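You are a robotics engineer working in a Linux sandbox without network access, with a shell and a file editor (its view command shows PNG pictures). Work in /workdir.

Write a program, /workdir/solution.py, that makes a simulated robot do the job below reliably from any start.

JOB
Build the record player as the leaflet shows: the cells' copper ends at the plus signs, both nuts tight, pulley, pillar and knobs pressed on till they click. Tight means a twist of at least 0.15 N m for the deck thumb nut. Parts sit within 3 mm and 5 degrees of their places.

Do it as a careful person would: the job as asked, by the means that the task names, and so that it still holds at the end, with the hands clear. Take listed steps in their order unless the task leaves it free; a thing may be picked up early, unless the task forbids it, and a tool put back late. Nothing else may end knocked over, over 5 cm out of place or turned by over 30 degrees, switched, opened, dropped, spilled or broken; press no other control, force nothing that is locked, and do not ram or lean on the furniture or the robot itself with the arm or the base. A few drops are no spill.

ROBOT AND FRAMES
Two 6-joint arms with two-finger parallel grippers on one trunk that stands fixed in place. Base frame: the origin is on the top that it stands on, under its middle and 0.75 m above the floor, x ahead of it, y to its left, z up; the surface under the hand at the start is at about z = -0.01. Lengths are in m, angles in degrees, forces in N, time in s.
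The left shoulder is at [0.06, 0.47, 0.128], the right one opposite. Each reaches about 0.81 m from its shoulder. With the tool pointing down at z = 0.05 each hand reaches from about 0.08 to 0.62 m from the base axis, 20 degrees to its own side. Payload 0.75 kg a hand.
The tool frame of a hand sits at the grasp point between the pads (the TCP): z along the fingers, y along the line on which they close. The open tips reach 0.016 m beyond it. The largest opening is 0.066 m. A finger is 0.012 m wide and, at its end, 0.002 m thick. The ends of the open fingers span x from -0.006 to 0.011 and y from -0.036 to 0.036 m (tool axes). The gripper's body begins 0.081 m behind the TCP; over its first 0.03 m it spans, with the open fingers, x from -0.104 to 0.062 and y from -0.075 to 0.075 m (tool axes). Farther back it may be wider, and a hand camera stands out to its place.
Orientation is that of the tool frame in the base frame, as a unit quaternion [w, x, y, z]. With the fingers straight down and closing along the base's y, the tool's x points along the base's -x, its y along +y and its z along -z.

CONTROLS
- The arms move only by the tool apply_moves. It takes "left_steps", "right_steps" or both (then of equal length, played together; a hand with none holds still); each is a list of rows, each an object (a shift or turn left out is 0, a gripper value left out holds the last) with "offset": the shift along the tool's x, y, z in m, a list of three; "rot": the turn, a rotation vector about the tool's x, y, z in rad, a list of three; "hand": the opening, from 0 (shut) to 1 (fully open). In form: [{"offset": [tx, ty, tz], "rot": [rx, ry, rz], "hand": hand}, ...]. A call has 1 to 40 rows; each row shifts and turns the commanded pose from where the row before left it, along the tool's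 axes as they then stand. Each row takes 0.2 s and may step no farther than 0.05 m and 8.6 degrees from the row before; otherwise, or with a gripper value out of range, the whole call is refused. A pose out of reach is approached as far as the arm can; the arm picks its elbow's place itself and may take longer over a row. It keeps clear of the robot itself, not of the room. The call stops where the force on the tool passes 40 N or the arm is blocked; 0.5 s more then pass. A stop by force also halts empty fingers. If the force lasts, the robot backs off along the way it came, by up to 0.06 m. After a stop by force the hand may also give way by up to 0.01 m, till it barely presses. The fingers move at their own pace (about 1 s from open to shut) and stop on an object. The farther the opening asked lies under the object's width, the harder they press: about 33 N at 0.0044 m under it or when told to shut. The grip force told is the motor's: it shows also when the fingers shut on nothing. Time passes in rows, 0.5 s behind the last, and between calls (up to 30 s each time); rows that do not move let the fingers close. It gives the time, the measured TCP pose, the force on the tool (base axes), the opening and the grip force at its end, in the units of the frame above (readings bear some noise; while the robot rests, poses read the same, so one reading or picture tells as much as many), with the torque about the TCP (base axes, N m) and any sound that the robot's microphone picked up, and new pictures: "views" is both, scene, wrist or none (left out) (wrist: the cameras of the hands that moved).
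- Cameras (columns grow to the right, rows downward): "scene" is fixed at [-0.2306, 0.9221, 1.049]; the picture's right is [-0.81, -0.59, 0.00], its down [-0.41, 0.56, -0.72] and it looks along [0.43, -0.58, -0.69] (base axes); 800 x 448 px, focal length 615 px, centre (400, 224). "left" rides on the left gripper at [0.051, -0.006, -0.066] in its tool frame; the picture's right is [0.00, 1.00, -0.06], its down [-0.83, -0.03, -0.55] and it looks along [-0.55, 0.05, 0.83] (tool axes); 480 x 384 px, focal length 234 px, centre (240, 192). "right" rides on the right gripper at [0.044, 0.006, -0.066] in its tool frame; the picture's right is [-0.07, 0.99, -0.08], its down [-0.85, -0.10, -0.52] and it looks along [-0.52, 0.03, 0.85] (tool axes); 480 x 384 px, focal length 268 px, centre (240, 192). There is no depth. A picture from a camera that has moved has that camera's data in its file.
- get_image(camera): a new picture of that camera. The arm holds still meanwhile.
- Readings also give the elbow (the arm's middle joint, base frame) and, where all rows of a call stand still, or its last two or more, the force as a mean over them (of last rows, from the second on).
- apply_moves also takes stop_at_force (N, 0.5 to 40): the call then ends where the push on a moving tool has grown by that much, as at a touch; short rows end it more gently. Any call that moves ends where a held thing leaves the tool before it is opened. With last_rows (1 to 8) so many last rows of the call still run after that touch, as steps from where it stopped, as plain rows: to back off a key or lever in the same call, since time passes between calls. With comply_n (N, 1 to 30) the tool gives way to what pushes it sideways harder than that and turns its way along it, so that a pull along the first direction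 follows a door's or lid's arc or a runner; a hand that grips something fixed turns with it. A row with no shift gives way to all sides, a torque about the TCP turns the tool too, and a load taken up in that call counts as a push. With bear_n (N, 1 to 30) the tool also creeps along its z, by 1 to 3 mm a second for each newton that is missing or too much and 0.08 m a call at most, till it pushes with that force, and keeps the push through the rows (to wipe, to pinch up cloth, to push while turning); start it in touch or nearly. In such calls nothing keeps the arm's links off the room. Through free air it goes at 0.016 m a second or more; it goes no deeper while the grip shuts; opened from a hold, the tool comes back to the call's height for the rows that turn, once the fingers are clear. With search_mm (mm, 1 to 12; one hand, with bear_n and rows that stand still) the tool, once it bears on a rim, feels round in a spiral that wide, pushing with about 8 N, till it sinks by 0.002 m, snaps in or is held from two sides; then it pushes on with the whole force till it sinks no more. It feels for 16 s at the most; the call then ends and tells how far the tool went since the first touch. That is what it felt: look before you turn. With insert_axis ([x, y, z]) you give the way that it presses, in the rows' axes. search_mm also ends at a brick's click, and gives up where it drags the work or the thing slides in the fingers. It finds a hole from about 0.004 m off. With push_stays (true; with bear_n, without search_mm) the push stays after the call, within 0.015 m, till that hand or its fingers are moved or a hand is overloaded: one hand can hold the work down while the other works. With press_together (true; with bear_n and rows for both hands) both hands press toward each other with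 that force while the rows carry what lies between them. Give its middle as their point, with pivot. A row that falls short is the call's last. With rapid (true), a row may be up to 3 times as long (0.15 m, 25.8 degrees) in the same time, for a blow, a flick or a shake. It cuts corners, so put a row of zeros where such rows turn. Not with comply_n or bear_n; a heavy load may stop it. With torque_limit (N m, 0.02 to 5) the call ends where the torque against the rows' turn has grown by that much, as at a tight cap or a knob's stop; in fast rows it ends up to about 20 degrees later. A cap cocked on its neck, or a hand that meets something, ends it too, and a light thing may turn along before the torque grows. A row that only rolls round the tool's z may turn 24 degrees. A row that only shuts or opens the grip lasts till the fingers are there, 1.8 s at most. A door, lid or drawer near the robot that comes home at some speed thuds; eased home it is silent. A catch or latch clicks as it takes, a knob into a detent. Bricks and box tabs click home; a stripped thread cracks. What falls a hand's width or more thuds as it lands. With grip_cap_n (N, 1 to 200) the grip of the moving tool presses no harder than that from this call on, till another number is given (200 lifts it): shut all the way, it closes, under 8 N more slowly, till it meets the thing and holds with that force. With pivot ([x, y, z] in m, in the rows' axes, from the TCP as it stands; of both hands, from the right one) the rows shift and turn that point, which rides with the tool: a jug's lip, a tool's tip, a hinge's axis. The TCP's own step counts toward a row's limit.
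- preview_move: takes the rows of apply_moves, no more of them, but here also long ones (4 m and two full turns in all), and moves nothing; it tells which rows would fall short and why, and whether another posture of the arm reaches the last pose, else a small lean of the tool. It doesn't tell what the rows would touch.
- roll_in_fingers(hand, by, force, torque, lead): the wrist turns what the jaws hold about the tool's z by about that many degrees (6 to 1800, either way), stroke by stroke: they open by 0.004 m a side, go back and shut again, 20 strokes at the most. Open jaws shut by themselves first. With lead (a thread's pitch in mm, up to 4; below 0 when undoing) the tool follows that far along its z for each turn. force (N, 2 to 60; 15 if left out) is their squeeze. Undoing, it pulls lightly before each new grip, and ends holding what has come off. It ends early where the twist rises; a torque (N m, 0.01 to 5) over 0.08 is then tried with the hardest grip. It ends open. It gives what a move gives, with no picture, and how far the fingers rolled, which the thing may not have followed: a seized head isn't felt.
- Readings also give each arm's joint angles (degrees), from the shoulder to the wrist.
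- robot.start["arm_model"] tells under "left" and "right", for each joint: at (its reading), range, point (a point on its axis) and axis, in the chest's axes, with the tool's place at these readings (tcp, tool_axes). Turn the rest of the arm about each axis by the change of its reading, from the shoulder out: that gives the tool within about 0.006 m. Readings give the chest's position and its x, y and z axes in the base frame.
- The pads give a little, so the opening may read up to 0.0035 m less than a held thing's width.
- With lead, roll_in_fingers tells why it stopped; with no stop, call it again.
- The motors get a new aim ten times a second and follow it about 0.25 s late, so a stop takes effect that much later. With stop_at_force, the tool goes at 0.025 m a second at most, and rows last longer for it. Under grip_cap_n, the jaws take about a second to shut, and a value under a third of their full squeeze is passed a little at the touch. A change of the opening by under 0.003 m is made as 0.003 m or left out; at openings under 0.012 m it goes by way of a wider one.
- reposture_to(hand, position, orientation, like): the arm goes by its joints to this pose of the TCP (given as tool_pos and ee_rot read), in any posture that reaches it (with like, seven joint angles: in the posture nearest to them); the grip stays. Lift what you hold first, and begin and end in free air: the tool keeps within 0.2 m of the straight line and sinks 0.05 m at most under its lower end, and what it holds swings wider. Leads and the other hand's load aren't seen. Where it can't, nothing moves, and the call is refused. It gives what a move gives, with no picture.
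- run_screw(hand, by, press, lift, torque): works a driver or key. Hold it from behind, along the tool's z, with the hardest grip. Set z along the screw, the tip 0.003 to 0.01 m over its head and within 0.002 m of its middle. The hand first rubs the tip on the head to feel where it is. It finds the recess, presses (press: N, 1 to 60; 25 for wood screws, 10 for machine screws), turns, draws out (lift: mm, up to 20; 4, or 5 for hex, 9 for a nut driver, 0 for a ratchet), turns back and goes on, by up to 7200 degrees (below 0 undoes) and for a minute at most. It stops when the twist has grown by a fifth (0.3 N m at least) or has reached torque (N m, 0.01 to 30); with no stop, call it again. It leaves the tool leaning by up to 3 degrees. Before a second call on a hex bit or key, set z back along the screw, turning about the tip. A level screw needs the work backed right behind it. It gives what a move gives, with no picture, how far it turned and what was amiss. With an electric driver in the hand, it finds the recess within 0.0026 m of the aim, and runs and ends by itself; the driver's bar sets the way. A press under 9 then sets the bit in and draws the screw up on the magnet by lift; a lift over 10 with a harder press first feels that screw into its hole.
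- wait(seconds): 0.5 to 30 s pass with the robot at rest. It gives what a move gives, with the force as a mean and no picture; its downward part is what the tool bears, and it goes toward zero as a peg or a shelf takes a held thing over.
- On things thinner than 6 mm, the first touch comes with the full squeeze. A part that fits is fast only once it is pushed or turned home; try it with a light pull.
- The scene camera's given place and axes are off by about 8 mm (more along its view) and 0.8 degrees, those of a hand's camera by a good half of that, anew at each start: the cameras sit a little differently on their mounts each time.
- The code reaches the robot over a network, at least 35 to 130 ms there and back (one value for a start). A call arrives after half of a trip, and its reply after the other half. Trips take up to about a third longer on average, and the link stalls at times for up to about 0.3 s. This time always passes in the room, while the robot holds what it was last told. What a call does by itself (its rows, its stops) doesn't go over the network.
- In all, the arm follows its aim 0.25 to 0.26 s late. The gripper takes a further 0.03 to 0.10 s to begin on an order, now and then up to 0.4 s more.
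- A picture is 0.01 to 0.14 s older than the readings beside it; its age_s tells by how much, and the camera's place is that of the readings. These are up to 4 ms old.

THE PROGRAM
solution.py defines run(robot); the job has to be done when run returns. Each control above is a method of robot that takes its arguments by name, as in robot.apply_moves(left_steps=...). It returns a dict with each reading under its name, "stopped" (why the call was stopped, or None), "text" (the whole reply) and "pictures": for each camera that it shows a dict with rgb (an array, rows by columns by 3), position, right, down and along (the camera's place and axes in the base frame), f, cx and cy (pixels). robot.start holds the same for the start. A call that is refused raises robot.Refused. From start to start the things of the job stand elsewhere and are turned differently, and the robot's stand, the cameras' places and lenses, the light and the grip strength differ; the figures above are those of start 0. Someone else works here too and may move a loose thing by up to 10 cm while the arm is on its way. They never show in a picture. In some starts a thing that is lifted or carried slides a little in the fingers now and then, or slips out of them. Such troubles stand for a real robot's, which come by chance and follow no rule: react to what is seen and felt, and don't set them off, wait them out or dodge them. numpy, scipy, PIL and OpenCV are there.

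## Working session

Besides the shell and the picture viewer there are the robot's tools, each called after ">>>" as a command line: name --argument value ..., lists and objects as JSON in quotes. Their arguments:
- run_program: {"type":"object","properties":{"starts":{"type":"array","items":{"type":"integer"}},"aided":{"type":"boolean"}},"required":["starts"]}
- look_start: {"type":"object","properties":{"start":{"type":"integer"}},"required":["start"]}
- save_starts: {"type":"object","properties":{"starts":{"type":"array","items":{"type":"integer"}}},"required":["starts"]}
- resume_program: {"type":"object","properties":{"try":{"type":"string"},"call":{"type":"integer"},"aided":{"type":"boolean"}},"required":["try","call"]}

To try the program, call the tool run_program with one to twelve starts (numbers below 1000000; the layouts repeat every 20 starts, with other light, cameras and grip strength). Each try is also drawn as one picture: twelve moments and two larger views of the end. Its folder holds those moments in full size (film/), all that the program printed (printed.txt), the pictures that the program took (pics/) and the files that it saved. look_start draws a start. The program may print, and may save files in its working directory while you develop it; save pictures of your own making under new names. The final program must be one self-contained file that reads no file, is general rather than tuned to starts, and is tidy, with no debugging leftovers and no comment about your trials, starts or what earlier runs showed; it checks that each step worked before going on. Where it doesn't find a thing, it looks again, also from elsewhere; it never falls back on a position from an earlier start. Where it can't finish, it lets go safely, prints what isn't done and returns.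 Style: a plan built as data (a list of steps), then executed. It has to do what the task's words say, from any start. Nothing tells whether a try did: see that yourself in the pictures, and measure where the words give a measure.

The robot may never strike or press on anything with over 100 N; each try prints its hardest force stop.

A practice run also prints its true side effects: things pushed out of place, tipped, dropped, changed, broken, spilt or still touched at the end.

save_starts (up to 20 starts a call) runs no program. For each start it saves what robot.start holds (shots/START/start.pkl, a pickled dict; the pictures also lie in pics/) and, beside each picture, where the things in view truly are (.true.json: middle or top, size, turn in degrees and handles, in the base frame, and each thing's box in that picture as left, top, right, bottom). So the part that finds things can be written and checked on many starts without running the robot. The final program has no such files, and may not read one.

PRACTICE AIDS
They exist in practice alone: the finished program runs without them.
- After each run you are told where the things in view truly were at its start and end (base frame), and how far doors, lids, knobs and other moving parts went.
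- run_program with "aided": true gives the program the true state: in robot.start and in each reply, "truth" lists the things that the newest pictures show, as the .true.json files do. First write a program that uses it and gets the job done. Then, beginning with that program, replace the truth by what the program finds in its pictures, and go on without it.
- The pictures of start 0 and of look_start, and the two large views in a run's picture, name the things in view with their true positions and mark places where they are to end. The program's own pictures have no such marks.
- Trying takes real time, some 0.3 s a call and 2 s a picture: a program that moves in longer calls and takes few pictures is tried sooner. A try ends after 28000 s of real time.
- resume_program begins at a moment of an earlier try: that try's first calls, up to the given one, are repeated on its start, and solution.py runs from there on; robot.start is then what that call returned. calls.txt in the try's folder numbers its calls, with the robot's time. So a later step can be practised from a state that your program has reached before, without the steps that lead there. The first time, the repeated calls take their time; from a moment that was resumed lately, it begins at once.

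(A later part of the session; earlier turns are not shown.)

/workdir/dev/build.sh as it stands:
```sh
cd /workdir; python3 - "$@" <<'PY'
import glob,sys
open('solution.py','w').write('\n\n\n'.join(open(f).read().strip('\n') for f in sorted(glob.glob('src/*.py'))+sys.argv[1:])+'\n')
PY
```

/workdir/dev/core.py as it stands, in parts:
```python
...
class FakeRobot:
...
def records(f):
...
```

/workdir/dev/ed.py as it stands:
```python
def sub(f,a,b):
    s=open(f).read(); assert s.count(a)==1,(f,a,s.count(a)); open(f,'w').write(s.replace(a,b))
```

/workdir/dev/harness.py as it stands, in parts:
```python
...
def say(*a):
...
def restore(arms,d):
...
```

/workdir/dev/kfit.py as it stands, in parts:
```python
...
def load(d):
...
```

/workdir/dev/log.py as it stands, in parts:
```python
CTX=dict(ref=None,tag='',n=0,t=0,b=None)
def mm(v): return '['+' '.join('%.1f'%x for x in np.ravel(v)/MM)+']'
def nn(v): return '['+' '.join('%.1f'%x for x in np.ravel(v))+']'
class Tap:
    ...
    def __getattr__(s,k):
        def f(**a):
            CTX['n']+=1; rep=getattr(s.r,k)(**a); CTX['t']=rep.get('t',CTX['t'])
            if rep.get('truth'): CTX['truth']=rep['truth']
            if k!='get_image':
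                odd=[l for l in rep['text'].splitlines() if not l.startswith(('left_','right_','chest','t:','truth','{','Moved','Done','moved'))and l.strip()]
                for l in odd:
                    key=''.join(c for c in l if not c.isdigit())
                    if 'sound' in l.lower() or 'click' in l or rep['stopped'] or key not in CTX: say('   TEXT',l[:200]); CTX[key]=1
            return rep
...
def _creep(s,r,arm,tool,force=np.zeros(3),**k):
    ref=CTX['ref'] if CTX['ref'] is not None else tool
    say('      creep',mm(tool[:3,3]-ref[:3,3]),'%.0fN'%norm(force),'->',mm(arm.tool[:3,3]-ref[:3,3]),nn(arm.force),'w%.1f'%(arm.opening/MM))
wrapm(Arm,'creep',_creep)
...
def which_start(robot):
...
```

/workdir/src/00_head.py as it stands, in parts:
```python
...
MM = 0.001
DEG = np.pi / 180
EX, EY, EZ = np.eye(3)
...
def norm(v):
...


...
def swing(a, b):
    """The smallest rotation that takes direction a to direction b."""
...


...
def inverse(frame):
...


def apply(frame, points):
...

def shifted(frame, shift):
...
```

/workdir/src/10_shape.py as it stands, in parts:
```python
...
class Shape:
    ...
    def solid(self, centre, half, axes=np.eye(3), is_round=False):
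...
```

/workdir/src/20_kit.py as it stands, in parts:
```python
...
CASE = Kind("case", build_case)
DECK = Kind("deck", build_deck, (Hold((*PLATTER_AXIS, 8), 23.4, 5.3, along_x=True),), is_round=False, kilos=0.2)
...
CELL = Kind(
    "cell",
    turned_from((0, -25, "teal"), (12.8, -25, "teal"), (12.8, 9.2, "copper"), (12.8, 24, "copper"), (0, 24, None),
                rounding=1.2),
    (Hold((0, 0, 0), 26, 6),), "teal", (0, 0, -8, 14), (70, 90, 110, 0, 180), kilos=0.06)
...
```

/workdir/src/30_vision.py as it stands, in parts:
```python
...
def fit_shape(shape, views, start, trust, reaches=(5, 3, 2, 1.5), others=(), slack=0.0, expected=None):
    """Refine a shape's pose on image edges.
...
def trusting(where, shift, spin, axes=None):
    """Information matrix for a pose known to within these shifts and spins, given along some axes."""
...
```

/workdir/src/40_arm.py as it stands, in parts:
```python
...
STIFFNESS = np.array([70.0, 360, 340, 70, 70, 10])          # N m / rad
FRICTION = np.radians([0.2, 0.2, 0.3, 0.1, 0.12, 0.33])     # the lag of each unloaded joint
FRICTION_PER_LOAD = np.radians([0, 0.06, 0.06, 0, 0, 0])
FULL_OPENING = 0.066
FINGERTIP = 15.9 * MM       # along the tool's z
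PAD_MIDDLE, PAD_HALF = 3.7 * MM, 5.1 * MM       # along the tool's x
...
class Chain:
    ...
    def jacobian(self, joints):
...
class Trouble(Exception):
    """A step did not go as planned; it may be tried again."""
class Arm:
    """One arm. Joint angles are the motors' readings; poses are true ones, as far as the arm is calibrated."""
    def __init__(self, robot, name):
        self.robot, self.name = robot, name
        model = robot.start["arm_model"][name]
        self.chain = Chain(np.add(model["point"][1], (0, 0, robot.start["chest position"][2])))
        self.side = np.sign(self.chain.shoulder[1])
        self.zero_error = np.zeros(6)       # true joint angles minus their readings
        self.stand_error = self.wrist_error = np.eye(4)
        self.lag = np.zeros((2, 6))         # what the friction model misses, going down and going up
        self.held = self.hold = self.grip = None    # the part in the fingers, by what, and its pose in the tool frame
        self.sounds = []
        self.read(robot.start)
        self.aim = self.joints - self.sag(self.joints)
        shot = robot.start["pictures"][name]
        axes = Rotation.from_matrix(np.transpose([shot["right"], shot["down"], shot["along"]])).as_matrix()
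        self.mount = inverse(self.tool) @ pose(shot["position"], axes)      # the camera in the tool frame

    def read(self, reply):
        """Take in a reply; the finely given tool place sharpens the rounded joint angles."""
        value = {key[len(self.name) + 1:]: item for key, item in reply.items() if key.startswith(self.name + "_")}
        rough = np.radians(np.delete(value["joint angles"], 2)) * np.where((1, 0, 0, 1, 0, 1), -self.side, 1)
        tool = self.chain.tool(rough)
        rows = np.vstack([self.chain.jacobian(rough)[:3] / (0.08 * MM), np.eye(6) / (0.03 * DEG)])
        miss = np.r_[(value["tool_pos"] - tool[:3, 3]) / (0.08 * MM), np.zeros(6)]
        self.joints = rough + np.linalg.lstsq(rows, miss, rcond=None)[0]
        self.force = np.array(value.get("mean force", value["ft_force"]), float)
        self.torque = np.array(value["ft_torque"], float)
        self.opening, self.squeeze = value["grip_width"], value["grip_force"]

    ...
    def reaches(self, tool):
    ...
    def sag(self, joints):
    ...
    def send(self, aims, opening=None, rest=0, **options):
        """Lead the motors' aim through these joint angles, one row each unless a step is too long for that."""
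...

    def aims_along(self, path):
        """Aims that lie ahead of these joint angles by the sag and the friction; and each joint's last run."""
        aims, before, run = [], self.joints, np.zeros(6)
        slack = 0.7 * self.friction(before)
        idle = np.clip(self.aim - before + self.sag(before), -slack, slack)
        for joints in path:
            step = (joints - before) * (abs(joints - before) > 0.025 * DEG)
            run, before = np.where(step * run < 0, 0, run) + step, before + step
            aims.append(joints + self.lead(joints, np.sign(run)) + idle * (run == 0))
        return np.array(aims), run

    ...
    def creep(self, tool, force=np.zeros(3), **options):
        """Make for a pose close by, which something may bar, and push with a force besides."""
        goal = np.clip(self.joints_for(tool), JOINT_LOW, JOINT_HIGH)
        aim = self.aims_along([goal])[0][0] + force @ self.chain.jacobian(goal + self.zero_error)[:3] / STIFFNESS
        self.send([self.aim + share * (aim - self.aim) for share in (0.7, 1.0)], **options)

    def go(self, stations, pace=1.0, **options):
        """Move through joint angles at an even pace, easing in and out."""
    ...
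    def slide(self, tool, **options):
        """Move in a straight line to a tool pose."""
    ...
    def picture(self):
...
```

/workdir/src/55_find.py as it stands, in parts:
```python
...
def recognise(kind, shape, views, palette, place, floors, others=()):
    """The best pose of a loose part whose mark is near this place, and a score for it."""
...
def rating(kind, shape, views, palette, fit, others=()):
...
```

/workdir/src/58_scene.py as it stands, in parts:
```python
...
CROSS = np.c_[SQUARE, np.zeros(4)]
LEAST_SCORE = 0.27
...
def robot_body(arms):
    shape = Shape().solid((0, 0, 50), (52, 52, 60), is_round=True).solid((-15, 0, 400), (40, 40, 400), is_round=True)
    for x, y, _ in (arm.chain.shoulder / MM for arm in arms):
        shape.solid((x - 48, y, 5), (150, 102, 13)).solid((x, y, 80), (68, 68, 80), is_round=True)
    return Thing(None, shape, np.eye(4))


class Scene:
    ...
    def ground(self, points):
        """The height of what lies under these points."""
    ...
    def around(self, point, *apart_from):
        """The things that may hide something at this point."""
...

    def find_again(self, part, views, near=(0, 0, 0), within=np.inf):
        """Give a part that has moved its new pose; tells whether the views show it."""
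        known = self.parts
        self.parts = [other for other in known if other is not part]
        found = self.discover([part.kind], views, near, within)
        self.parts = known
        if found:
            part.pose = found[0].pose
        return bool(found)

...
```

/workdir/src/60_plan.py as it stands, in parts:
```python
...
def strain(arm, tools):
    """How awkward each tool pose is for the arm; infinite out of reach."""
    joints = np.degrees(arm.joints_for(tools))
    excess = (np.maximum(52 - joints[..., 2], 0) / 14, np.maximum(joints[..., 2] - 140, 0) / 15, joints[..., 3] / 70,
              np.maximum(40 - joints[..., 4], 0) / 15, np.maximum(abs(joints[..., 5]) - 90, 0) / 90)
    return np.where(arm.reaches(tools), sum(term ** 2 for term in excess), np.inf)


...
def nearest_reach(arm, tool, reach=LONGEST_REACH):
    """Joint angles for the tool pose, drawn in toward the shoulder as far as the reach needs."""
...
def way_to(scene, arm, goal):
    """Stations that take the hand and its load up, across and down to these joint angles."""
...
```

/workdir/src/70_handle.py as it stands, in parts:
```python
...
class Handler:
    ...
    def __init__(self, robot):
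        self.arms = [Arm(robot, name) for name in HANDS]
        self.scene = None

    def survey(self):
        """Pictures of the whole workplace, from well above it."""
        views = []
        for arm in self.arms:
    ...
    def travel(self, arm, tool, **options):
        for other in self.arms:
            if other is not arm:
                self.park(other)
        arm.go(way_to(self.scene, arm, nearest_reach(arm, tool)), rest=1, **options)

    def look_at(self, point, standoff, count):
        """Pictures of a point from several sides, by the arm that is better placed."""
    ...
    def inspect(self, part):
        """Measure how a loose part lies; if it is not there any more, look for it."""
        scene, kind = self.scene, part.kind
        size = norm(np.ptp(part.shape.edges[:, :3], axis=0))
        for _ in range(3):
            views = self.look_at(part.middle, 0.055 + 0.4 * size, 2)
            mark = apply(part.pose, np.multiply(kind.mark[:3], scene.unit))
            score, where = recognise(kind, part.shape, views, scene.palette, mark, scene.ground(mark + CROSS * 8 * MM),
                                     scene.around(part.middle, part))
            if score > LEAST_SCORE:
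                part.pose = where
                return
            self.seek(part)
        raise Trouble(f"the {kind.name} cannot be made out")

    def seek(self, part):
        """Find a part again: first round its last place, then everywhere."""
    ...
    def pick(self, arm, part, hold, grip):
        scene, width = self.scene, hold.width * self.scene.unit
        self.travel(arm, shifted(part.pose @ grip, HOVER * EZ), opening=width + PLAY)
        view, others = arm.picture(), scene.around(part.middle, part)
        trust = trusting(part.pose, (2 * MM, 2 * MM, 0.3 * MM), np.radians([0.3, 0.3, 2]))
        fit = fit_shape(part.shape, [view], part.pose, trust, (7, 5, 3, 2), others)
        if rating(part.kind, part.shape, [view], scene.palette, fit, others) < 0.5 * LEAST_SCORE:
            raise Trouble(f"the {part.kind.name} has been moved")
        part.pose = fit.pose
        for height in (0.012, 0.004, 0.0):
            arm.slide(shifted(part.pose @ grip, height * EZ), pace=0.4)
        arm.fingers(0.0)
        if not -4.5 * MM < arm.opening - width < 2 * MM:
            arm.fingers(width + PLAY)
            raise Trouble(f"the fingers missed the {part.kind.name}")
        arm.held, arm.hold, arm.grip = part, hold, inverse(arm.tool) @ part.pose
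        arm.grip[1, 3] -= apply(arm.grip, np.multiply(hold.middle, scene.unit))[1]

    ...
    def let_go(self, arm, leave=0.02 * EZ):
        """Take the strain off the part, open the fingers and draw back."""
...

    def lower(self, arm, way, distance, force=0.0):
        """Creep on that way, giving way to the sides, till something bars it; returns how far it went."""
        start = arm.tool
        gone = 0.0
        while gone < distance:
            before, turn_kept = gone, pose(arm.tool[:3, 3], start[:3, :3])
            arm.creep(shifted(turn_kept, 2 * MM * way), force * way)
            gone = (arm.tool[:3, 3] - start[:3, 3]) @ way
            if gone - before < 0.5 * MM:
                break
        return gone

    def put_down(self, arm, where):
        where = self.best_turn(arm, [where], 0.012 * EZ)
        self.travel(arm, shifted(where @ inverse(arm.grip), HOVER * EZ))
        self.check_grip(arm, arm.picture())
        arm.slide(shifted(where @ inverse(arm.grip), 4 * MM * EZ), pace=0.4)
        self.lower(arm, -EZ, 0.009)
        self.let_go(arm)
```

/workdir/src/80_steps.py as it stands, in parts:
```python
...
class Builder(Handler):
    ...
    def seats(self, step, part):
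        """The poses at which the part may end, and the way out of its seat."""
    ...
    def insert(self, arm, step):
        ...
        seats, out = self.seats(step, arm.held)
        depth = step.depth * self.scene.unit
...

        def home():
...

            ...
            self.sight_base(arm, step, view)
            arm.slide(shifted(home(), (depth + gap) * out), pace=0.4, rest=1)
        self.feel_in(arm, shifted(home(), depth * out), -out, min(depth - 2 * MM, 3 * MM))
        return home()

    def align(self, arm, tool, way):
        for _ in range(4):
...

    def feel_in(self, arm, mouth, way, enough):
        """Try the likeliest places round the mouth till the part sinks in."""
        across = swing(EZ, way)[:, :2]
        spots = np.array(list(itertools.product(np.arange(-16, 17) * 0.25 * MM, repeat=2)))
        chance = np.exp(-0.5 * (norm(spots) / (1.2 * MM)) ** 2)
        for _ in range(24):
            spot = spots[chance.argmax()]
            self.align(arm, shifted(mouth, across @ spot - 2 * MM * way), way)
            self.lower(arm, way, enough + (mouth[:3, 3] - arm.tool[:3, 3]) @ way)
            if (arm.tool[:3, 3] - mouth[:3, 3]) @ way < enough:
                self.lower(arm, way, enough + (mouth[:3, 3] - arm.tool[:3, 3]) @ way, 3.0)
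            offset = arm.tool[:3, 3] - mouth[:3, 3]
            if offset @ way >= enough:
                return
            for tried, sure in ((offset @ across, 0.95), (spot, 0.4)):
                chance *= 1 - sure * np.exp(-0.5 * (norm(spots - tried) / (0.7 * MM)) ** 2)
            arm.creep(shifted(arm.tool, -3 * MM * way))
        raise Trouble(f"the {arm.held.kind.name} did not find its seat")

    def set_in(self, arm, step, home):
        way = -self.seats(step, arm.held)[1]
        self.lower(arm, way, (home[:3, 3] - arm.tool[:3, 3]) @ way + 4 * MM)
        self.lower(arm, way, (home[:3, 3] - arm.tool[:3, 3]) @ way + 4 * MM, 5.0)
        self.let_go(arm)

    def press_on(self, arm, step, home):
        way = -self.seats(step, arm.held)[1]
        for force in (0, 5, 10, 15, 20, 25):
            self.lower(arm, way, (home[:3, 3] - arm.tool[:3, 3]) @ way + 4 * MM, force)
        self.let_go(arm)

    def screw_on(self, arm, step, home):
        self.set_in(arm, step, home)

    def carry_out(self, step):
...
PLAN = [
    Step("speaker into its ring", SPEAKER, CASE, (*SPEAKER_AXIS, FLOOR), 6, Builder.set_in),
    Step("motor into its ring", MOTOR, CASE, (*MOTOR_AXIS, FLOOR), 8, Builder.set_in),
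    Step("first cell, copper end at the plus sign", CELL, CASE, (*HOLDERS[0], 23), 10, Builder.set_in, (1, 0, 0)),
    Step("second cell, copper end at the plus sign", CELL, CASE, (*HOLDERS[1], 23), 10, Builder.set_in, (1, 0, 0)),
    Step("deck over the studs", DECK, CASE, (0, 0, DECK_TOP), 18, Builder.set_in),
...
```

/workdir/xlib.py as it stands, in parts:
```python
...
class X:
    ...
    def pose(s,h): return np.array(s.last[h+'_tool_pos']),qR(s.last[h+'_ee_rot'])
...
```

```bash
cd /workdir
cat > /tmp/e.py <<'EOF'
exec(open('/workdir/dev/ed.py').read())
f='/workdir/src/40_arm.py'
sub(f,'''        aim = self.aims_along([goal])[0][0] + force @ self.chain.jacobian(goal + self.zero_error)[:3] / STIFFNESS
        self.send([self.aim + share * (aim - self.aim) for share in (0.7, 1.0)], **options)
''','''        aims = self.aims_along(self.joints + np.outer((0.4, 0.8, 1.0), goal - self.joints))[0]
        aims[:2, 5] += WIGGLE, -WIGGLE
        self.send(aims + force @ self.chain.jacobian(goal + self.zero_error)[:3] / STIFFNESS, **options)
''')
sub(f,'''FULL_OPENING = 0.066
''','''WIGGLE = 0.65 * DEG         # a roll that makes the motors take up steps too small to be followed alone
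FULL_OPENING = 0.066
''')
sub(f,'''FRICTION = np.radians([0.2, 0.2, 0.3, 0.1, 0.12, 0.33]) ''','''FRICTION = np.radians([0.24, 0.2, 0.3, 0.06, 0.07, 0.3])''')
sub(f,'''        self.aim = self.joints - self.sag(self.joints)
        shot =''','''        self.aim, self.sure_of_aim = self.joints - self.sag(self.joints), False
        shot =''')
sub(f,'''                self.aim = self.joints - self.sag(self.joints)
                raise''','''                self.aim, self.sure_of_aim = self.joints - self.sag(self.joints), False
                raise''')
sub(f,'''        rough = np.radians(np.delete(value["joint angles"], 2)) * np.where((1, 0, 0, 1, 0, 1), -self.side, 1)
''','''        self.posture = value["joint angles"]
        rough = np.radians(np.delete(self.posture, 2)) * np.where((1, 0, 0, 1, 0, 1), -self.side, 1)
''')
sub(f,'''    def aims_along(self, path):''','''    def confirm_aim(self):
        """Rows are relative, so after a stop the aim is set anew; the hand must be in free air."""
        if not self.sure_of_aim:
            tool = self.chain.tool(self.aim)
            quaternion = np.roll(Rotation.from_matrix(tool[:3, :3]).as_quat(), 1)
            self.read(self.robot.reposture_to(hand=self.name, position=tool[:3, 3].tolist(),
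                                              orientation=quaternion.tolist(), like=list(self.posture)))
            self.sure_of_aim = True

    def aims_along(self, path):''')
f='/workdir/src/70_handle.py'
sub(f,'''        self.scene = None

''','''        self.scene = None
        for arm in self.arms:
            arm.confirm_aim()

''')
sub(f,'''        arm.go(way_to(self.scene, arm, nearest_reach(arm, tool)), rest=1, **options)
''','''        arm.go(way_to(self.scene, arm, nearest_reach(arm, tool)), rest=1, **options)
        arm.confirm_aim()
''')
sub(f,'''        scene, kind = self.scene, part.kind
        size = norm(np.ptp(part.shape.edges[:, :3], axis=0))
        for _ in range(3):
            views = self.look_at(part.middle, 0.055 + 0.4 * size, 2)
            mark = apply(part.pose, np.multiply(kind.mark[:3], scene.unit))
            score, where = recognise(kind, part.shape, views, scene.palette, mark, scene.ground(mark + CROSS * 8 * MM),
                                     scene.around(part.middle, part))
            if score > LEAST_SCORE:
                part.pose = where
                return
            self.seek(part)
        raise Trouble(f"the {kind.name} cannot be made out")
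''','''        size = norm(np.ptp(part.shape.edges[:, :3], axis=0))
        for _ in range(3):
            if self.scene.measure(part, self.look_at(part.middle, min(0.055 + 0.4 * size, 0.15), 2)):
                return
            self.seek(part)
        raise Trouble(f"the {part.kind.name} cannot be made out")
''')
sub(f,'''        if rating(part.kind, part.shape, [view], scene.palette, fit, others) < 0.5 * LEAST_SCORE:
''','''        if fit.support < 0.4:
''')
sub(f,'''        for height in (0.012, 0.004, 0.0):
            arm.slide(shifted(part.pose @ grip, height * EZ), pace=0.4)
''','''        arm.slide(shifted(part.pose @ grip, 10 * MM * EZ), pace=0.4)
        for height in (5, 2, 0):
            arm.creep(shifted(part.pose @ grip, height * MM * EZ))
''')
s=open(f).read(); a=s.index('    def lower('); b=s.index('    def put_down')
s=s[:a]+'''    def advance(self, arm, goal, way, force=0.0):
        """Creep that way, yielding to the sides, till the goal is passed or something bars it; returns what is left."""
        left = [np.inf, np.inf, (goal - arm.tool)[:3, 3] @ way]
        while left[-1] > 0 and left[-3] - left[-1] > 0.7 * MM:
            arm.creep(pose(arm.tool[:3, 3] + 2.5 * MM * way, goal[:3, :3]), force * way)
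            left.append((goal - arm.tool)[:3, 3] @ way)
        return left[-1]

'''+s[b:]
s=s.replace('''        self.lower(arm, -EZ, 0.009)
''','''        self.advance(arm, shifted(where @ inverse(arm.grip), -5 * MM * EZ), -EZ)
''')
open(f,'w').write(s)
f='/workdir/src/58_scene.py'
sub(f,'''    def find_again(''','''    def measure(self, part, views):
        """Refine the pose of a loose part from close views; tells whether it is still there."""
        if part.kind in (CASE, DECK):
            fit = fit_shape(part.shape, views, part.pose, trusting(part.pose, 3 * MM, 1 * DEG), (10, 7, 5, 3, 2),
                            slack=0.5 * MM)
            score, where = 0.7 * fit.support, fit.pose
        else:
            mark = apply(part.pose, np.multiply(part.kind.mark[:3], self.unit))
            score, where = recognise(part.kind, part.shape, views, self.palette, mark,
                                     self.ground(mark + CROSS * 8 * MM), self.around(part.middle, part))
        if score > LEAST_SCORE:
            part.pose = where
        return score > LEAST_SCORE

    def find_again(''')
f='/workdir/src/80_steps.py'
s=open(f).read(); a=s.index('    def align('); b=s.index('    def screw_on')
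s=s[:a]+'''    def feel_in(self, arm, mouth, way, enough):
        """Try the likeliest places round the mouth till the part sinks in."""
        across = swing(EZ, way)[:, :2]
        spots = np.array(list(itertools.product(np.arange(-16, 17) * 0.25 * MM, repeat=2)))
        chance, drift = np.exp(-0.5 * (norm(spots) / (1.0 * MM)) ** 2), np.zeros(2)
        for _ in range(30):
            spot = spots[chance.argmax()]
            for depth in (-2.5 * MM, 0, enough + 1.5 * MM):
                arm.creep(shifted(mouth, across @ (spot - drift) + depth * way))
            offset = (arm.tool - mouth)[:3, 3]
            if offset @ way >= enough:
                return
            drift += 0.3 * (offset @ across - spot)
            chance *= 1 - 0.8 * np.exp(-0.5 * (norm(spots - offset @ across) / (0.5 * MM)) ** 2)
        raise Trouble(f"the {arm.held.kind.name} did not find its seat")

    def set_in(self, arm, step, home):
        way = -self.seats(step, arm.held)[1]
        for force in (0, 5):
            self.advance(arm, shifted(home, 4 * MM * way), way, force)
        self.let_go(arm)

    def press_on(self, arm, step, home):
        way = -self.seats(step, arm.held)[1]
        for force in (0, 6, 12, 18, 24):
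            self.advance(arm, shifted(home, 4 * MM * way), way, force)
        self.let_go(arm)

'''+s[b:]
s=s.replace('''            arm.slide(shifted(home(), (depth + gap) * out), pace=0.4, rest=1)
        self.feel_in(arm, shifted(home(), depth * out), -out, min(depth - 2 * MM, 3 * MM))''','''            arm.slide(shifted(home(), (depth + gap) * out), pace=0.4, rest=1)
        self.feel_in(arm, shifted(home(), depth * out), -out, 1.5 * MM if step.kind is CELL else 2.5 * MM)''')
s=s.replace('23), 10, Builder.set_in','23), 10, Builder.press_on')
open(f,'w').write(s)
f='/workdir/src/60_plan.py'
sub(f,'''    return np.where(arm.reaches(tools), sum(''','''    outboard = norm(tools[..., :2, 3] - arm.chain.shoulder[:2]) > 0.14
    return np.where(arm.reaches(tools) & outboard, sum(''')
EOF
python3 /tmp/e.py; grep -h "robot's body" runs/011*/out.txt | cut -c1-250; python3 - <<'EOF'
exec(open('/workdir/dev/core.py').read())
for f in glob.glob('/workdir/runs/011_start4/moves.pkl'):
    for r in records(f)[:5]:
        ch=Arm(FakeRobot(4),r[0]).chain
        if len(r[3]): T=ch.tool(r[3][-1]); print(r[0],len(r[3]),r[3][-1]/DEG,r[4]/DEG,T[:3,3]-ch.shoulder*(1,1,0))
EOF
```

```text
   TEXT right hand out of reach, approached as far as the arm can: row 32 (row 32: the arm would meet the robot's body; short by 0.006 m and 0.0 degrees)
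left 17 [  5.2  -25.12 111.66   0.1   92.43   0.33] [  4.13 -24.39 111.5    0.63  92.89  -0.7 ] [0.23 0.02 0.24]
right 14 [ 36.56 -19.72 137.9    0.95  75.31  11.83] [ 36.49 -19.1  138.21   0.98  75.31  12.  ] [0.14 0.11 0.09]
right 34 [   4.95  -17.02  141.69   16.56   78.48 -145.82] [   5.32  -18.97  140.65   16.11   81.29 -144.3 ] [0.14 0.07 0.08]
right 11 [ 46.78 -36.35 147.34  -3.94  69.1  -95.61] [ 46.13 -36.48 146.96  -3.45  70.12 -96.4 ] [0.11 0.1  0.1 ]
right 11 [  62.65    3.57  107.89   -3.92   68.23 -100.33] [  62.27    4.09  108.61   -3.81   68.01 -100.3 ] [0.18 0.31 0.11]
```

```bash
cd /workdir && cat > /tmp/e.py <<'EOF'
exec(open('/workdir/dev/ed.py').read())
sub('/workdir/src/60_plan.py','''    outboard = norm(tools[..., :2, 3] - arm.chain.shoulder[:2]) > 0.14
    return np.where(arm.reaches(tools) & outboard, sum(''','''    return np.where(arm.reaches(tools), sum(''')
sub('/workdir/src/58_scene.py','.solid((x, y, 80), (68, 68, 80), is_round=True)','.solid((x, y, 120), (68, 68, 120), is_round=True)')
sub('/workdir/dev/log.py',"odd=[l for l in rep['text'].splitlines() if not l.startswith(('left_','right_',","odd=[l for l in rep['text'].splitlines() if not l.startswith(('left_','right_','left joints','right joints',")
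sub('/workdir/dev/log.py',"    say('      creep',mm(tool[:3,3]-ref[:3,3]),'%.0fN'%norm(force),'->',mm(arm.tool[:3,3]-ref[:3,3]),nn(arm.force),'w%.1f'%(arm.opening/MM))","    say('      c',mm(tool[:3,3]-ref[:3,3]),'%.0fN'%norm(force),mm(arm.tool[:3,3]-ref[:3,3]),'%.0f'%arm.force[2])")
EOF
python3 /tmp/e.py; cat > body.py <<'EOF'
def run(robot):
    b=CTX['b']=Builder(Tap(robot)); st=which_start(robot); sc=b.scene=restore(b.arms,pickle.load(open(f'/workdir/tmp/scene{st}.pkl','rb'))); b.built=[sc.case]
    todo={4:[2,3],9:[4,5],14:[7,9,11],6:[1,8],3:[12,7,13,14]}[st]
    if st in (14,3): b.built.append(sc.deck)
    for i in todo:
        step=PLAN[i]; say('STEP',step.what,CTX['n'],CTX['t']); CTX['tag']=step.what; CTX['ref']=None
        try: b.carry_out(step)
        except Trouble as e:
            say('TROUBLE',e)
            for a in b.arms:
                if a.held: b.let_go(a)
        for a in b.arms:
            if a.tool[2,3]<.2: a.slide(shifted(a.tool,.02*EZ)); a.picture()
        say('  truth',[(t['centre'],t['tilt'],t['foot_top_z']) for t in CTX['truth'] if {'knob':'cap'}.get(step.kind.name,step.kind.name) in t['name']])
EOF
bash dev/build.sh dev/harness.py dev/log.py body.py
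```

```text
(no output)
```

>>> run_program --starts '[4,9,14,6,3]' --aided true

```text
start 4: the program ran to its end; ended at 196 s after 148 calls; force stops 0; side effects: none; picture: runs/015_start4/film.png
truly, at the start (base frame, m): record player case middle [0.426, 0.004, 0.039], turned -94.0 degrees; turntable motor middle [0.236, -0.163, 0.034], turned -91.0 degrees; small loudspeaker middle [0.169, -0.372, 0.011], turned -69.0 degrees; baby cell middle [0.248, 0.12, 0.021], turned 89.0 degrees; baby cell middle [0.248, 0.04, 0.021], turned 89.0 degrees; deck plate middle [0.372, 0.315, 0.033], turned 4.0 degrees; idler wheel middle [0.316, -0.216, 0.014], turned -91.0 degrees; turntable platter middle [0.438, -0.259, 0.021], turned -41.0 degrees; tone arm middle [0.175, 0.105, 0.006], turned 4.0 degrees; counterweight middle [0.233, -0.054, 0.017], turned -91.0 degrees; deck thumb nut middle [0.347, -0.348, 0.015], turned 84.0 degrees; deck thumb nut middle [0.424, -0.426, 0.003], turned -49.0 degrees; motor pulley middle [0.312, -0.155, 0.015], turned -91.0 degrees; tone arm pillar middle [0.316, -0.282, 0.031], turned 18.0 degrees; push-on control cap middle [0.238, -0.312, 0.017], turned 75.0 degrees; push-on control cap middle [0.468, -0.432, 0.005], turned 179.0 degrees
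truly, at the end (base frame, m): record player case middle [0.427, 0.004, 0.039], turned -94.0 degrees; turntable motor middle [0.237, -0.164, 0.034], turned -91.0 degrees; small loudspeaker middle [0.169, -0.372, 0.011], turned -69.0 degrees; baby cell middle [0.249, 0.12, 0.021], turned 89.0 degrees; baby cell middle [0.397, 0.062, 0.039], turned -95.0 degrees; deck plate middle [0.372, 0.315, 0.033], turned 4.0 degrees; idler wheel middle [0.316, -0.216, 0.014], turned -91.0 degrees; turntable platter middle [0.438, -0.26, 0.021], turned -41.0 degrees; tone arm middle [0.175, 0.105, 0.006], turned 4.0 degrees; counterweight middle [0.233, -0.054, 0.017], turned -91.0 degrees; deck thumb nut middle [0.347, -0.349, 0.015], turned 84.0 degrees; deck thumb nut middle [0.424, -0.426, 0.003], turned -49.0 degrees; motor pulley middle [0.312, -0.155, 0.015], turned -91.0 degrees; tone arm pillar middle [0.316, -0.282, 0.031], turned 18.0 degrees; push-on control cap middle [0.238, -0.312, 0.017], turned 75.0 degrees; push-on control cap middle [0.468, -0.432, 0.005], turned 179.0 degrees

start 9: the program ran to its end; ended at 105 s after 64 calls; force stops 0; side effects: none; picture: runs/015_start9/film.png
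truly, at the start (base frame, m): record player case middle [0.37, -0.013, 0.04], turned -105.0 degrees; turntable motor middle [0.153, -0.147, 0.035], turned -103.0 degrees; small loudspeaker middle [0.033, -0.327, 0.012], turned -42.0 degrees; baby cell middle [0.194, 0.133, 0.022], turned -78.0 degrees; baby cell middle [0.108, 0.073, 0.011], turned 109.0 degrees; deck plate middle [0.392, 0.294, 0.034], turned 165.0 degrees; idler wheel middle [0.219, -0.216, 0.015], turned -103.0 degrees; turntable platter middle [0.333, -0.243, 0.022], turned -109.0 degrees; tone arm middle [0.244, 0.012, 0.019], turned 167.0 degrees; counterweight middle [0.201, 0.021, 0.019], turned 36.0 degrees; deck thumb nut middle [0.226, -0.382, 0.016], turned 179.0 degrees; deck thumb nut middle [0.357, -0.38, 0.016], turned 0.0 degrees; motor pulley middle [0.229, -0.155, 0.016], turned -103.0 degrees; tone arm pillar middle [0.204, -0.281, 0.032], turned -103.0 degrees; push-on control cap middle [0.169, -0.395, 0.006], turned -24.0 degrees; push-on control cap middle [0.368, -0.441, 0.006], turned -114.0 degrees
truly, at the end (base frame, m): record player case middle [0.37, -0.013, 0.04], turned -105.0 degrees; turntable motor middle [0.153, -0.147, 0.035], turned -103.0 degrees; small loudspeaker middle [0.033, -0.327, 0.012], turned -42.0 degrees; baby cell middle [0.192, 0.132, 0.022], turned -78.0 degrees; baby cell middle [0.108, 0.073, 0.011], turned 109.0 degrees; deck plate middle [0.371, -0.012, 0.07], turned -105.0 degrees; idler wheel middle [0.219, -0.216, 0.015], turned -103.0 degrees; turntable platter middle [0.333, -0.243, 0.022], turned -109.0 degrees; tone arm middle [0.244, 0.012, 0.019], turned 167.0 degrees; counterweight middle [0.198, 0.019, 0.018], turned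 36.0 degrees; deck thumb nut middle [0.277, -0.104, 0.07], turned -93.0 degrees; deck thumb nut middle [0.357, -0.38, 0.016], turned 0.0 degrees; motor pulley middle [0.229, -0.155, 0.016], turned -103.0 degrees; tone arm pillar middle [0.204, -0.281, 0.032], turned -103.0 degrees; push-on control cap middle [0.169, -0.395, 0.006], turned -24.0 degrees; push-on control cap middle [0.368, -0.441, 0.006], turned -114.0 degrees

start 14: the program ran to its end; ended at 215 s after 120 calls; force stops 1, the hardest at 40 N; side effects: none; picture: runs/015_start14/film.png
truly, at the start (base frame, m): record player case middle [0.327, 0.038, 0.036], turned -104.0 degrees; turntable motor middle [0.098, -0.107, 0.032], turned -104.0 degrees; small loudspeaker middle [0.088, -0.19, 0.019], turned 40.0 degrees; baby cell middle [0.047, 0.19, 0.006], turned 63.0 degrees; baby cell middle [0.16, 0.096, 0.018], turned 76.0 degrees; deck plate middle [0.36, 0.309, 0.03], turned 176.0 degrees; idler wheel middle [0.166, -0.181, 0.01], turned -104.0 degrees; turntable platter middle [0.271, -0.211, 0.018], turned -14.0 degrees; tone arm middle [0.196, 0.056, 0.014], turned 166.0 degrees; counterweight middle [0.121, 0.005, 0.014], turned -104.0 degrees; deck thumb nut middle [0.171, -0.289, 0.011], turned 32.0 degrees; deck thumb nut middle [0.294, -0.348, 0.011], turned 21.0 degrees; motor pulley middle [0.177, -0.117, 0.011], turned -104.0 degrees; tone arm pillar middle [0.154, -0.223, 0.025], turned -78.0 degrees; push-on control cap middle [0.035, -0.207, 0.013], turned -23.0 degrees; push-on control cap middle [0.2, -0.381, 0.001], turned 103.0 degrees
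truly, at the end (base frame, m): record player case middle [0.327, 0.038, 0.036], turned -104.0 degrees; turntable motor middle [0.098, -0.107, 0.032], turned -104.0 degrees; small loudspeaker middle [0.088, -0.19, 0.019], turned 40.0 degrees; baby cell middle [0.047, 0.19, 0.006], turned 63.0 degrees; baby cell middle [0.16, 0.096, 0.018], turned 76.0 degrees; deck plate middle [0.361, 0.309, 0.03], turned 176.0 degrees; idler wheel middle [0.319, 0.246, 0.028], turned 70.0 degrees; turntable platter middle [0.271, -0.211, 0.018], turned -14.0 degrees; tone arm middle [0.196, 0.056, 0.014], turned 166.0 degrees; counterweight middle [0.121, 0.005, 0.014], turned -104.0 degrees; deck thumb nut middle [0.171, -0.289, 0.011], turned 32.0 degrees; deck thumb nut middle [0.294, -0.348, 0.011], turned 21.0 degrees; motor pulley middle [0.177, -0.117, 0.011], turned -104.0 degrees; tone arm pillar middle [0.251, 0.262, 0.029], turned 55.0 degrees; push-on control cap middle [0.33, 0.391, 0.029], turned 112.0 degrees; push-on control cap middle [0.2, -0.381, 0.001], turned 103.0 degrees

start 6: the program ran to its end; ended at 106 s after 72 calls; force stops 0; side effects: none; picture: runs/015_start6/film.png
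truly, at the start (base frame, m): record player case middle [0.426, -0.029, 0.041], turned -80.0 degrees; turntable motor middle [0.286, -0.246, 0.036], turned -80.0 degrees; small loudspeaker middle [0.23, -0.406, 0.013], turned -66.0 degrees; baby cell middle [0.104, 0.151, 0.012], turned 49.0 degrees; baby cell middle [0.211, -0.055, 0.023], turned -70.0 degrees; deck plate middle [0.322, 0.242, 0.035], turned -167.0 degrees; idler wheel middle [0.374, -0.283, 0.016], turned -80.0 degrees; turntable platter middle [0.51, -0.26, 0.023], turned 49.0 degrees; tone arm middle [0.306, -0.065, 0.02], turned -170.0 degrees; counterweight middle [0.166, -0.079, 0.008], turned -30.0 degrees; deck thumb nut middle [0.433, -0.41, 0.017], turned 99.0 degrees; deck thumb nut middle [0.618, -0.376, 0.011], turned 142.0 degrees; motor pulley middle [0.358, -0.223, 0.017], turned -80.0 degrees; tone arm pillar middle [0.386, -0.348, 0.033], turned -80.0 degrees; push-on control cap middle [0.311, -0.473, 0.007], turned -39.0 degrees; push-on control cap middle [0.569, -0.376, 0.019], turned 148.0 degrees
truly, at the end (base frame, m): record player case middle [0.426, -0.029, 0.041], turned -80.0 degrees; turntable motor middle [0.498, -0.074, 0.046], turned -88.0 degrees; baby cell middle [0.104, 0.151, 0.012], turned 49.0 degrees; baby cell middle [0.211, -0.055, 0.023], turned -70.0 degrees; deck plate middle [0.322, 0.242, 0.035], turned -167.0 degrees; idler wheel middle [0.374, -0.283, 0.016], turned -80.0 degrees; turntable platter middle [0.51, -0.26, 0.023], turned 49.0 degrees; tone arm middle [0.306, -0.065, 0.02], turned -170.0 degrees; counterweight middle [0.166, -0.079, 0.008], turned -30.0 degrees; deck thumb nut middle [0.433, -0.41, 0.017], turned 99.0 degrees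; deck thumb nut middle [0.618, -0.376, 0.011], turned 141.0 degrees; motor pulley middle [0.498, -0.074, 0.069], turned -71.0 degrees; tone arm pillar middle [0.386, -0.348, 0.033], turned -80.0 degrees; push-on control cap middle [0.311, -0.473, 0.007], turned -39.0 degrees; push-on control cap middle [0.569, -0.376, 0.019], turned 148.0 degrees; grey project board middle [0.373, -0.039, 0.011], turned -80.0 degrees

start 3: the program crashed; ended at 36 s after 18 calls; force stops 0; side effects: none; picture: runs/015_start3/film.png
truly, at the start (base frame, m): record player case middle [0.391, 0.032, 0.037], turned -81.0 degrees; turntable motor middle [0.188, -0.149, 0.032], turned -92.0 degrees; small loudspeaker middle [0.095, -0.253, 0.008], turned -69.0 degrees; baby cell middle [0.101, 0.108, 0.007], turned -62.0 degrees; baby cell middle [0.206, 0.056, 0.019], turned 88.0 degrees; deck plate middle [0.35, 0.303, 0.03], turned -174.0 degrees; idler wheel middle [0.268, -0.205, 0.011], turned -92.0 degrees; turntable platter middle [0.388, -0.246, 0.018], turned 123.0 degrees; tone arm middle [0.248, 0.025, 0.015], turned 178.0 degrees; counterweight middle [0.137, 0.107, 0.002], turned -116.0 degrees; deck thumb nut middle [0.328, -0.37, 0.012], turned 92.0 degrees; deck thumb nut middle [0.448, -0.35, 0.012], turned -161.0 degrees; motor pulley middle [0.265, -0.143, 0.012], turned -92.0 degrees; tone arm pillar middle [0.265, -0.272, 0.029], turned 108.0 degrees; push-on control cap middle [0.197, -0.336, 0.014], turned -74.0 degrees; push-on control cap middle [0.279, -0.359, 0.014], turned -123.0 degrees
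truly, at the end (base frame, m): record player case middle [0.391, 0.032, 0.037], turned -81.0 degrees; turntable motor middle [0.188, -0.149, 0.032], turned -92.0 degrees; small loudspeaker middle [0.095, -0.253, 0.008], turned -69.0 degrees; baby cell middle [0.101, 0.108, 0.007], turned -62.0 degrees; baby cell middle [0.206, 0.056, 0.019], turned 88.0 degrees; deck plate middle [0.35, 0.303, 0.03], turned -174.0 degrees; idler wheel middle [0.268, -0.205, 0.011], turned -92.0 degrees; turntable platter middle [-0.004, 0.15, 0.007], turned 162.0 degrees; tone arm middle [0.248, 0.025, 0.015], turned 178.0 degrees; counterweight middle [0.137, 0.107, 0.002], turned -116.0 degrees; deck thumb nut middle [0.328, -0.37, 0.012], turned 92.0 degrees; deck thumb nut middle [0.448, -0.35, 0.012], turned -161.0 degrees; motor pulley middle [0.265, -0.143, 0.012], turned -92.0 degrees; tone arm pillar middle [0.265, -0.272, 0.029], turned 108.0 degrees; push-on control cap middle [0.197, -0.336, 0.014], turned -74.0 degrees; push-on control cap middle [0.279, -0.359, 0.014], turned -123.0 degrees
h(step)
  File "solution.py", line 1729, in fetch
    self.put_down(arm, rest)
    ~~~~~~~~~~~~~^^^^^^^^^^^
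  File "solution.py", line 1664, in put_down
    self.travel(arm, shifted(where @ inverse(arm.grip), HOVER * EZ))
    ~~~~~~~~~~~^^^^^^^^^^^^^^^^^^^^^^^^^^^^^^^^^^^^^^^^^^^^^^^^^^^^^
  File "solution.py", line 1573, in travel
    arm.go(way_to(self.scene, arm, nearest_reach(arm, tool)), rest=1, **options)
    ~~~~~~^^^^^^^^^^^^^^^^^^^^^^^^^^^^^^^^^^^^^^^^^^^^^^^^^^^^^^^^^^^^^^^^^^^^^^
  File "solution.py", line 815, in go
    self.follow(np.transpose([np.interp(marks, length, column) for column in fine.T]), **options)
    ~~~~~~~~~~~^^^^^^^^^^^^^^^^^^^^^^^^^^^^^^^^^^^^^^^^^^^^^^^^^^^^^^^^^^^^^^^^^^^^^^^^^^^^^^^^^^
  File "solution.py", line 793, in follow
    self.send(aims, **options)
    ~~~~~~~~~^^^^^^^^^^^^^^^^^
  File "solution.py", line 1841, in send
    try: _send(self,aims,*a,**k)
         ~~~~~^^^^^^^^^^^^^^^^^^
  File "solution.py", line 768, in send
    raise Trouble(f"the {self.name} arm was stopped: {reply['stopped'] or 'out of reach'}")
<run_path>.Trouble: the right arm was stopped: out of reach

During handling of the above exception, another exception occurred:

Traceback (most recent call last):
  File "solution.py", line 1904, in run
    if a.held: b.let_go(a)
               ~~~~~~~~^^^
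  File "solution.py", line 1652, in let_go
    arm.slide(shifted(arm.tool, leave), pace=0.4)
    ~~~~~~~~~^^^^^^^^^^^^^^^^^^^^^^^^^^^^^^^^^^^^
  File "solution.py", line 822, in slide
    self.go(np.clip(stations, JOINT_LOW, JOINT_HIGH), **options)
    ~~~~~~~^^^^^^^^^^^^^^^^^^^^^^^^^^^^^^^^^^^^^^^^^^^^^^^^^^^^^
  File "solution.py", line 815, in go
    self.follow(np.transpose([np.interp(marks, length, column) for column in fine.T]), **options)
    ~~~~~~~~~~~^^^^^^^^^^^^^^^^^^^^^^^^^^^^^^^^^^^^^^^^^^^^^^^^^^^^^^^^^^^^^^^^^^^^^^^^^^^^^^^^^^
  File "solution.py", line 793, in follow
    self.send(aims, **options)
    ~~~~~~~~~^^^^^^^^^^^^^^^^^
  File "solution.py", line 1841, in send
    try: _send(self,aims,*a,**k)
         ~~~~~^^^^^^^^^^^^^^^^^^
  File "solution.py", line 768, in send
    raise Trouble(f"the {self.name} arm was stopped: {reply['stopped'] or 'out of reach'}")
<run_path>.Trouble: the right arm was stopped: out of reach
```

```bash
cd /workdir; cat runs/015_start14/out.txt | cut -c1-170 | sed 's/^ *//' 
```

```text
STEP pillar pressed in 2 1.6
inspect pillar moved [0.0 -0.8 0.1] tilt 0 pic 1
c [0.0 0.0 0.0] 0N [2.3 0.1 -0.3] -2
c [0.0 0.0 0.0] 0N [2.1 0.5 -0.1] 2
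c [0.0 0.0 0.0] 0N [2.0 -0.3 0.4] 2
picked left refit [-1.1 2.0 -0.3] off [1.5 0.0 -0.0] w 20.6/21.8 26N pic 2
grip moved [-0.7 0.2 0.4] [0.2 0.4 -0.2] pic 3
base moved [-0.0 0.6 -0.1]
grip moved [0.0 0.0 -0.0] [0.0 0.4 -0.0] pic 4
base moved [-0.4 0.3 0.1]
feel_in at [0.4 1.4 2.6] lean 38 toolx [-0.6 -0.6]
c [-0.0 -0.0 2.5] 0N [1.1 1.1 2.3] 0
c [0.0 0.0 0.0] 0N [0.9 1.2 0.6] 2
c [0.0 0.0 -4.0] 0N [0.7 1.6 -1.2] 9
c [-0.2 -0.5 2.5] 0N [-0.3 0.4 3.6] -5
c [-0.2 -0.5 -0.0] 0N [-0.5 -0.3 0.6] 2
c [-0.2 -0.5 -4.0] 0N [0.0 -0.4 -3.6] 2
IN at [0.0 -0.4 -3.6]
c [0.0 -0.4 -6.1] 0N [-0.4 -0.2 -6.3] 3
c [-0.4 -0.2 -8.8] 0N [-0.6 0.3 -8.3] 4
c [-0.6 0.3 -10.8] 0N [-0.4 0.5 -9.0] 8
c [-0.4 0.5 -11.5] 0N [-0.3 0.5 -9.3] 8
c [-0.3 0.5 -11.8] 0N [-0.2 0.4 -9.3] 8
c [-0.2 0.4 -11.8] 6N [-0.3 0.1 -10.0] 9
c [-0.3 0.1 -12.5] 6N [-0.3 -0.4 -11.1] 14
c [-0.3 -0.4 -13.6] 6N [-0.3 -0.3 -11.1] 13
TEXT heard: snap
c [-0.3 -0.3 -13.6] 6N [-0.6 -0.5 -11.5] 16
c [-0.6 -0.5 -14.0] 12N [-0.7 -0.7 -12.2] 18
c [-0.7 -0.7 -14.7] 12N [-0.7 -0.9 -12.8] 19
c [-0.7 -0.9 -15.3] 12N [-0.6 -1.0 -12.8] 20
c [-0.6 -1.0 -15.3] 18N [-0.7 -1.0 -12.9] 24
c [-0.7 -1.0 -15.4] 18N [-0.6 -1.1 -12.9] 24
c [-0.6 -1.1 -15.4] 24N [-0.5 -1.1 -13.0] 31
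c [-0.5 -1.1 -15.5] 24N [-0.7 -1.1 -14.2] 27
c [-0.7 -1.1 -14.2] 0N [-0.6 -1.1 -13.9] 5
truth [([0.25, 0.262, 0.029], 0, [0.009, 0.049])]
STEP first knob pressed on 47 82.4
inspect knob moved [-0.5 -0.6 0.8] tilt 0 pic 7
c [0.0 0.0 0.0] 0N [1.0 -0.8 2.8] -1
c [0.0 0.0 0.0] 0N [0.5 0.6 -4.1] 6
c [0.0 0.0 0.0] 0N [0.5 0.1 -1.8] -0
picked left refit [-0.5 1.7 -0.2] off [-1.3 0.0 -1.5] w 20.6/21.8 26N pic 8
grip moved [0.1 0.1 0.1] [0.1 -0.1 -0.0] pic 9
base moved [0.4 0.5 -0.7]
grip moved [0.0 0.0 0.0] [-0.0 -0.1 0.0] pic 10
base moved [-0.2 -0.6 0.5]
feel_in at [0.2 -0.5 2.6] lean 29 toolx [-0.5 -0.7]
c [0.0 -0.0 2.5] 0N [0.5 -0.0 2.8] -1
c [0.0 0.0 0.0] 0N [-0.4 0.6 -0.5] 4
c [-0.0 0.0 -4.0] 0N [-0.2 0.2 -4.7] 3
IN at [-0.2 0.2 -4.7]
c [-0.2 0.2 -7.2] 0N [-0.5 0.2 -7.1] 3
c [-0.5 0.2 -9.6] 0N [0.1 -0.1 -8.0] 7
c [0.1 -0.1 -10.5] 0N [0.2 0.1 -8.1] 9
c [0.2 0.1 -10.6] 0N [0.2 -0.1 -8.2] 11
c [0.2 -0.1 -10.7] 6N [0.3 -0.0 -8.4] 19
c [0.3 -0.0 -10.9] 6N [0.3 0.1 -8.5] 19
c [0.3 0.1 -11.0] 12N [0.4 0.0 -8.7] 21
c [0.4 0.0 -11.2] 12N [0.4 0.0 -8.7] 21
c [0.4 0.0 -11.2] 18N [0.1 0.1 -9.7] 23
c [0.1 0.1 -12.2] 18N [0.2 0.2 -11.2] 25
c [0.2 0.2 -13.7] 18N [0.3 0.3 -11.7] 24
TEXT stops so far: 1, the hardest at 40 N
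TEXT stopped in row 1 (left hand): the force on the tool passed its limit at 40 N (the readings are from after the stop); the commanded pose is now the measured one
TROUBLE the left arm was stopped: stopped in row 1 (left hand): the force on the tool passed its limit at 40 N (the readings are from after the stop); the commanded pose 
c [-0.0 0.2 -12.1] 0N [-0.1 0.2 -12.0] 3
truth [([0.33, 0.391, 0.029], 0, [0.021, 0.037]), ([0.2, -0.381, 0.001], 0, [-0.007, 0.009])]
STEP idler on its pin 85 149.5
inspect idler moved [-0.3 -0.3 0.2] tilt 0 pic 13
c [0.0 0.0 0.0] 0N [-0.0 2.7 -4.2] -0
c [0.0 0.0 0.0] 0N [-0.1 -0.1 0.8] -1
c [0.0 0.0 0.0] 0N [0.6 -0.3 3.6] -1
picked left refit [-0.2 1.1 -0.1] off [-1.7 0.0 3.4] w 29.5/31.7 26N pic 14
grip moved [0.0 0.1 5.2] [0.1 -0.3 0.0] pic 15
base moved [0.7 0.4 0.1]
grip moved [3.0 0.1 -3.7] [0.0 -0.4 0.0] pic 16
base moved [-0.4 -0.0 -0.5]
feel_in at [-0.3 -0.2 3.0] lean 22 toolx [-0.4 0.8]
c [0.0 -0.0 2.5] 0N [-0.1 -0.3 1.3] 0
c [0.0 0.0 0.0] 0N [0.4 -0.4 -0.4] 3
c [-0.0 0.0 -4.0] 0N [0.6 -0.7 -4.2] 3
IN at [0.6 -0.7 -4.2]
c [0.6 -0.7 -6.7] 0N [0.5 -0.6 -6.3] 2
c [0.5 -0.6 -8.8] 0N [0.6 -0.7 -8.8] 5
c [0.6 -0.7 -11.3] 0N [0.7 -1.0 -9.6] 8
c [0.7 -1.0 -12.1] 0N [0.7 -1.0 -9.6] 12
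c [0.7 -1.0 -12.1] 0N [0.6 -1.2 -9.6] 8
c [0.6 -1.2 -12.1] 5N [0.6 -1.1 -9.6] 12
c [0.6 -1.1 -12.1] 5N [0.5 -1.3 -9.7] 10
c [0.5 -1.3 -9.7] 0N [0.6 -0.8 -9.0] 4
truth [([0.319, 0.246, 0.028], 0, [0.023, 0.033])]
```

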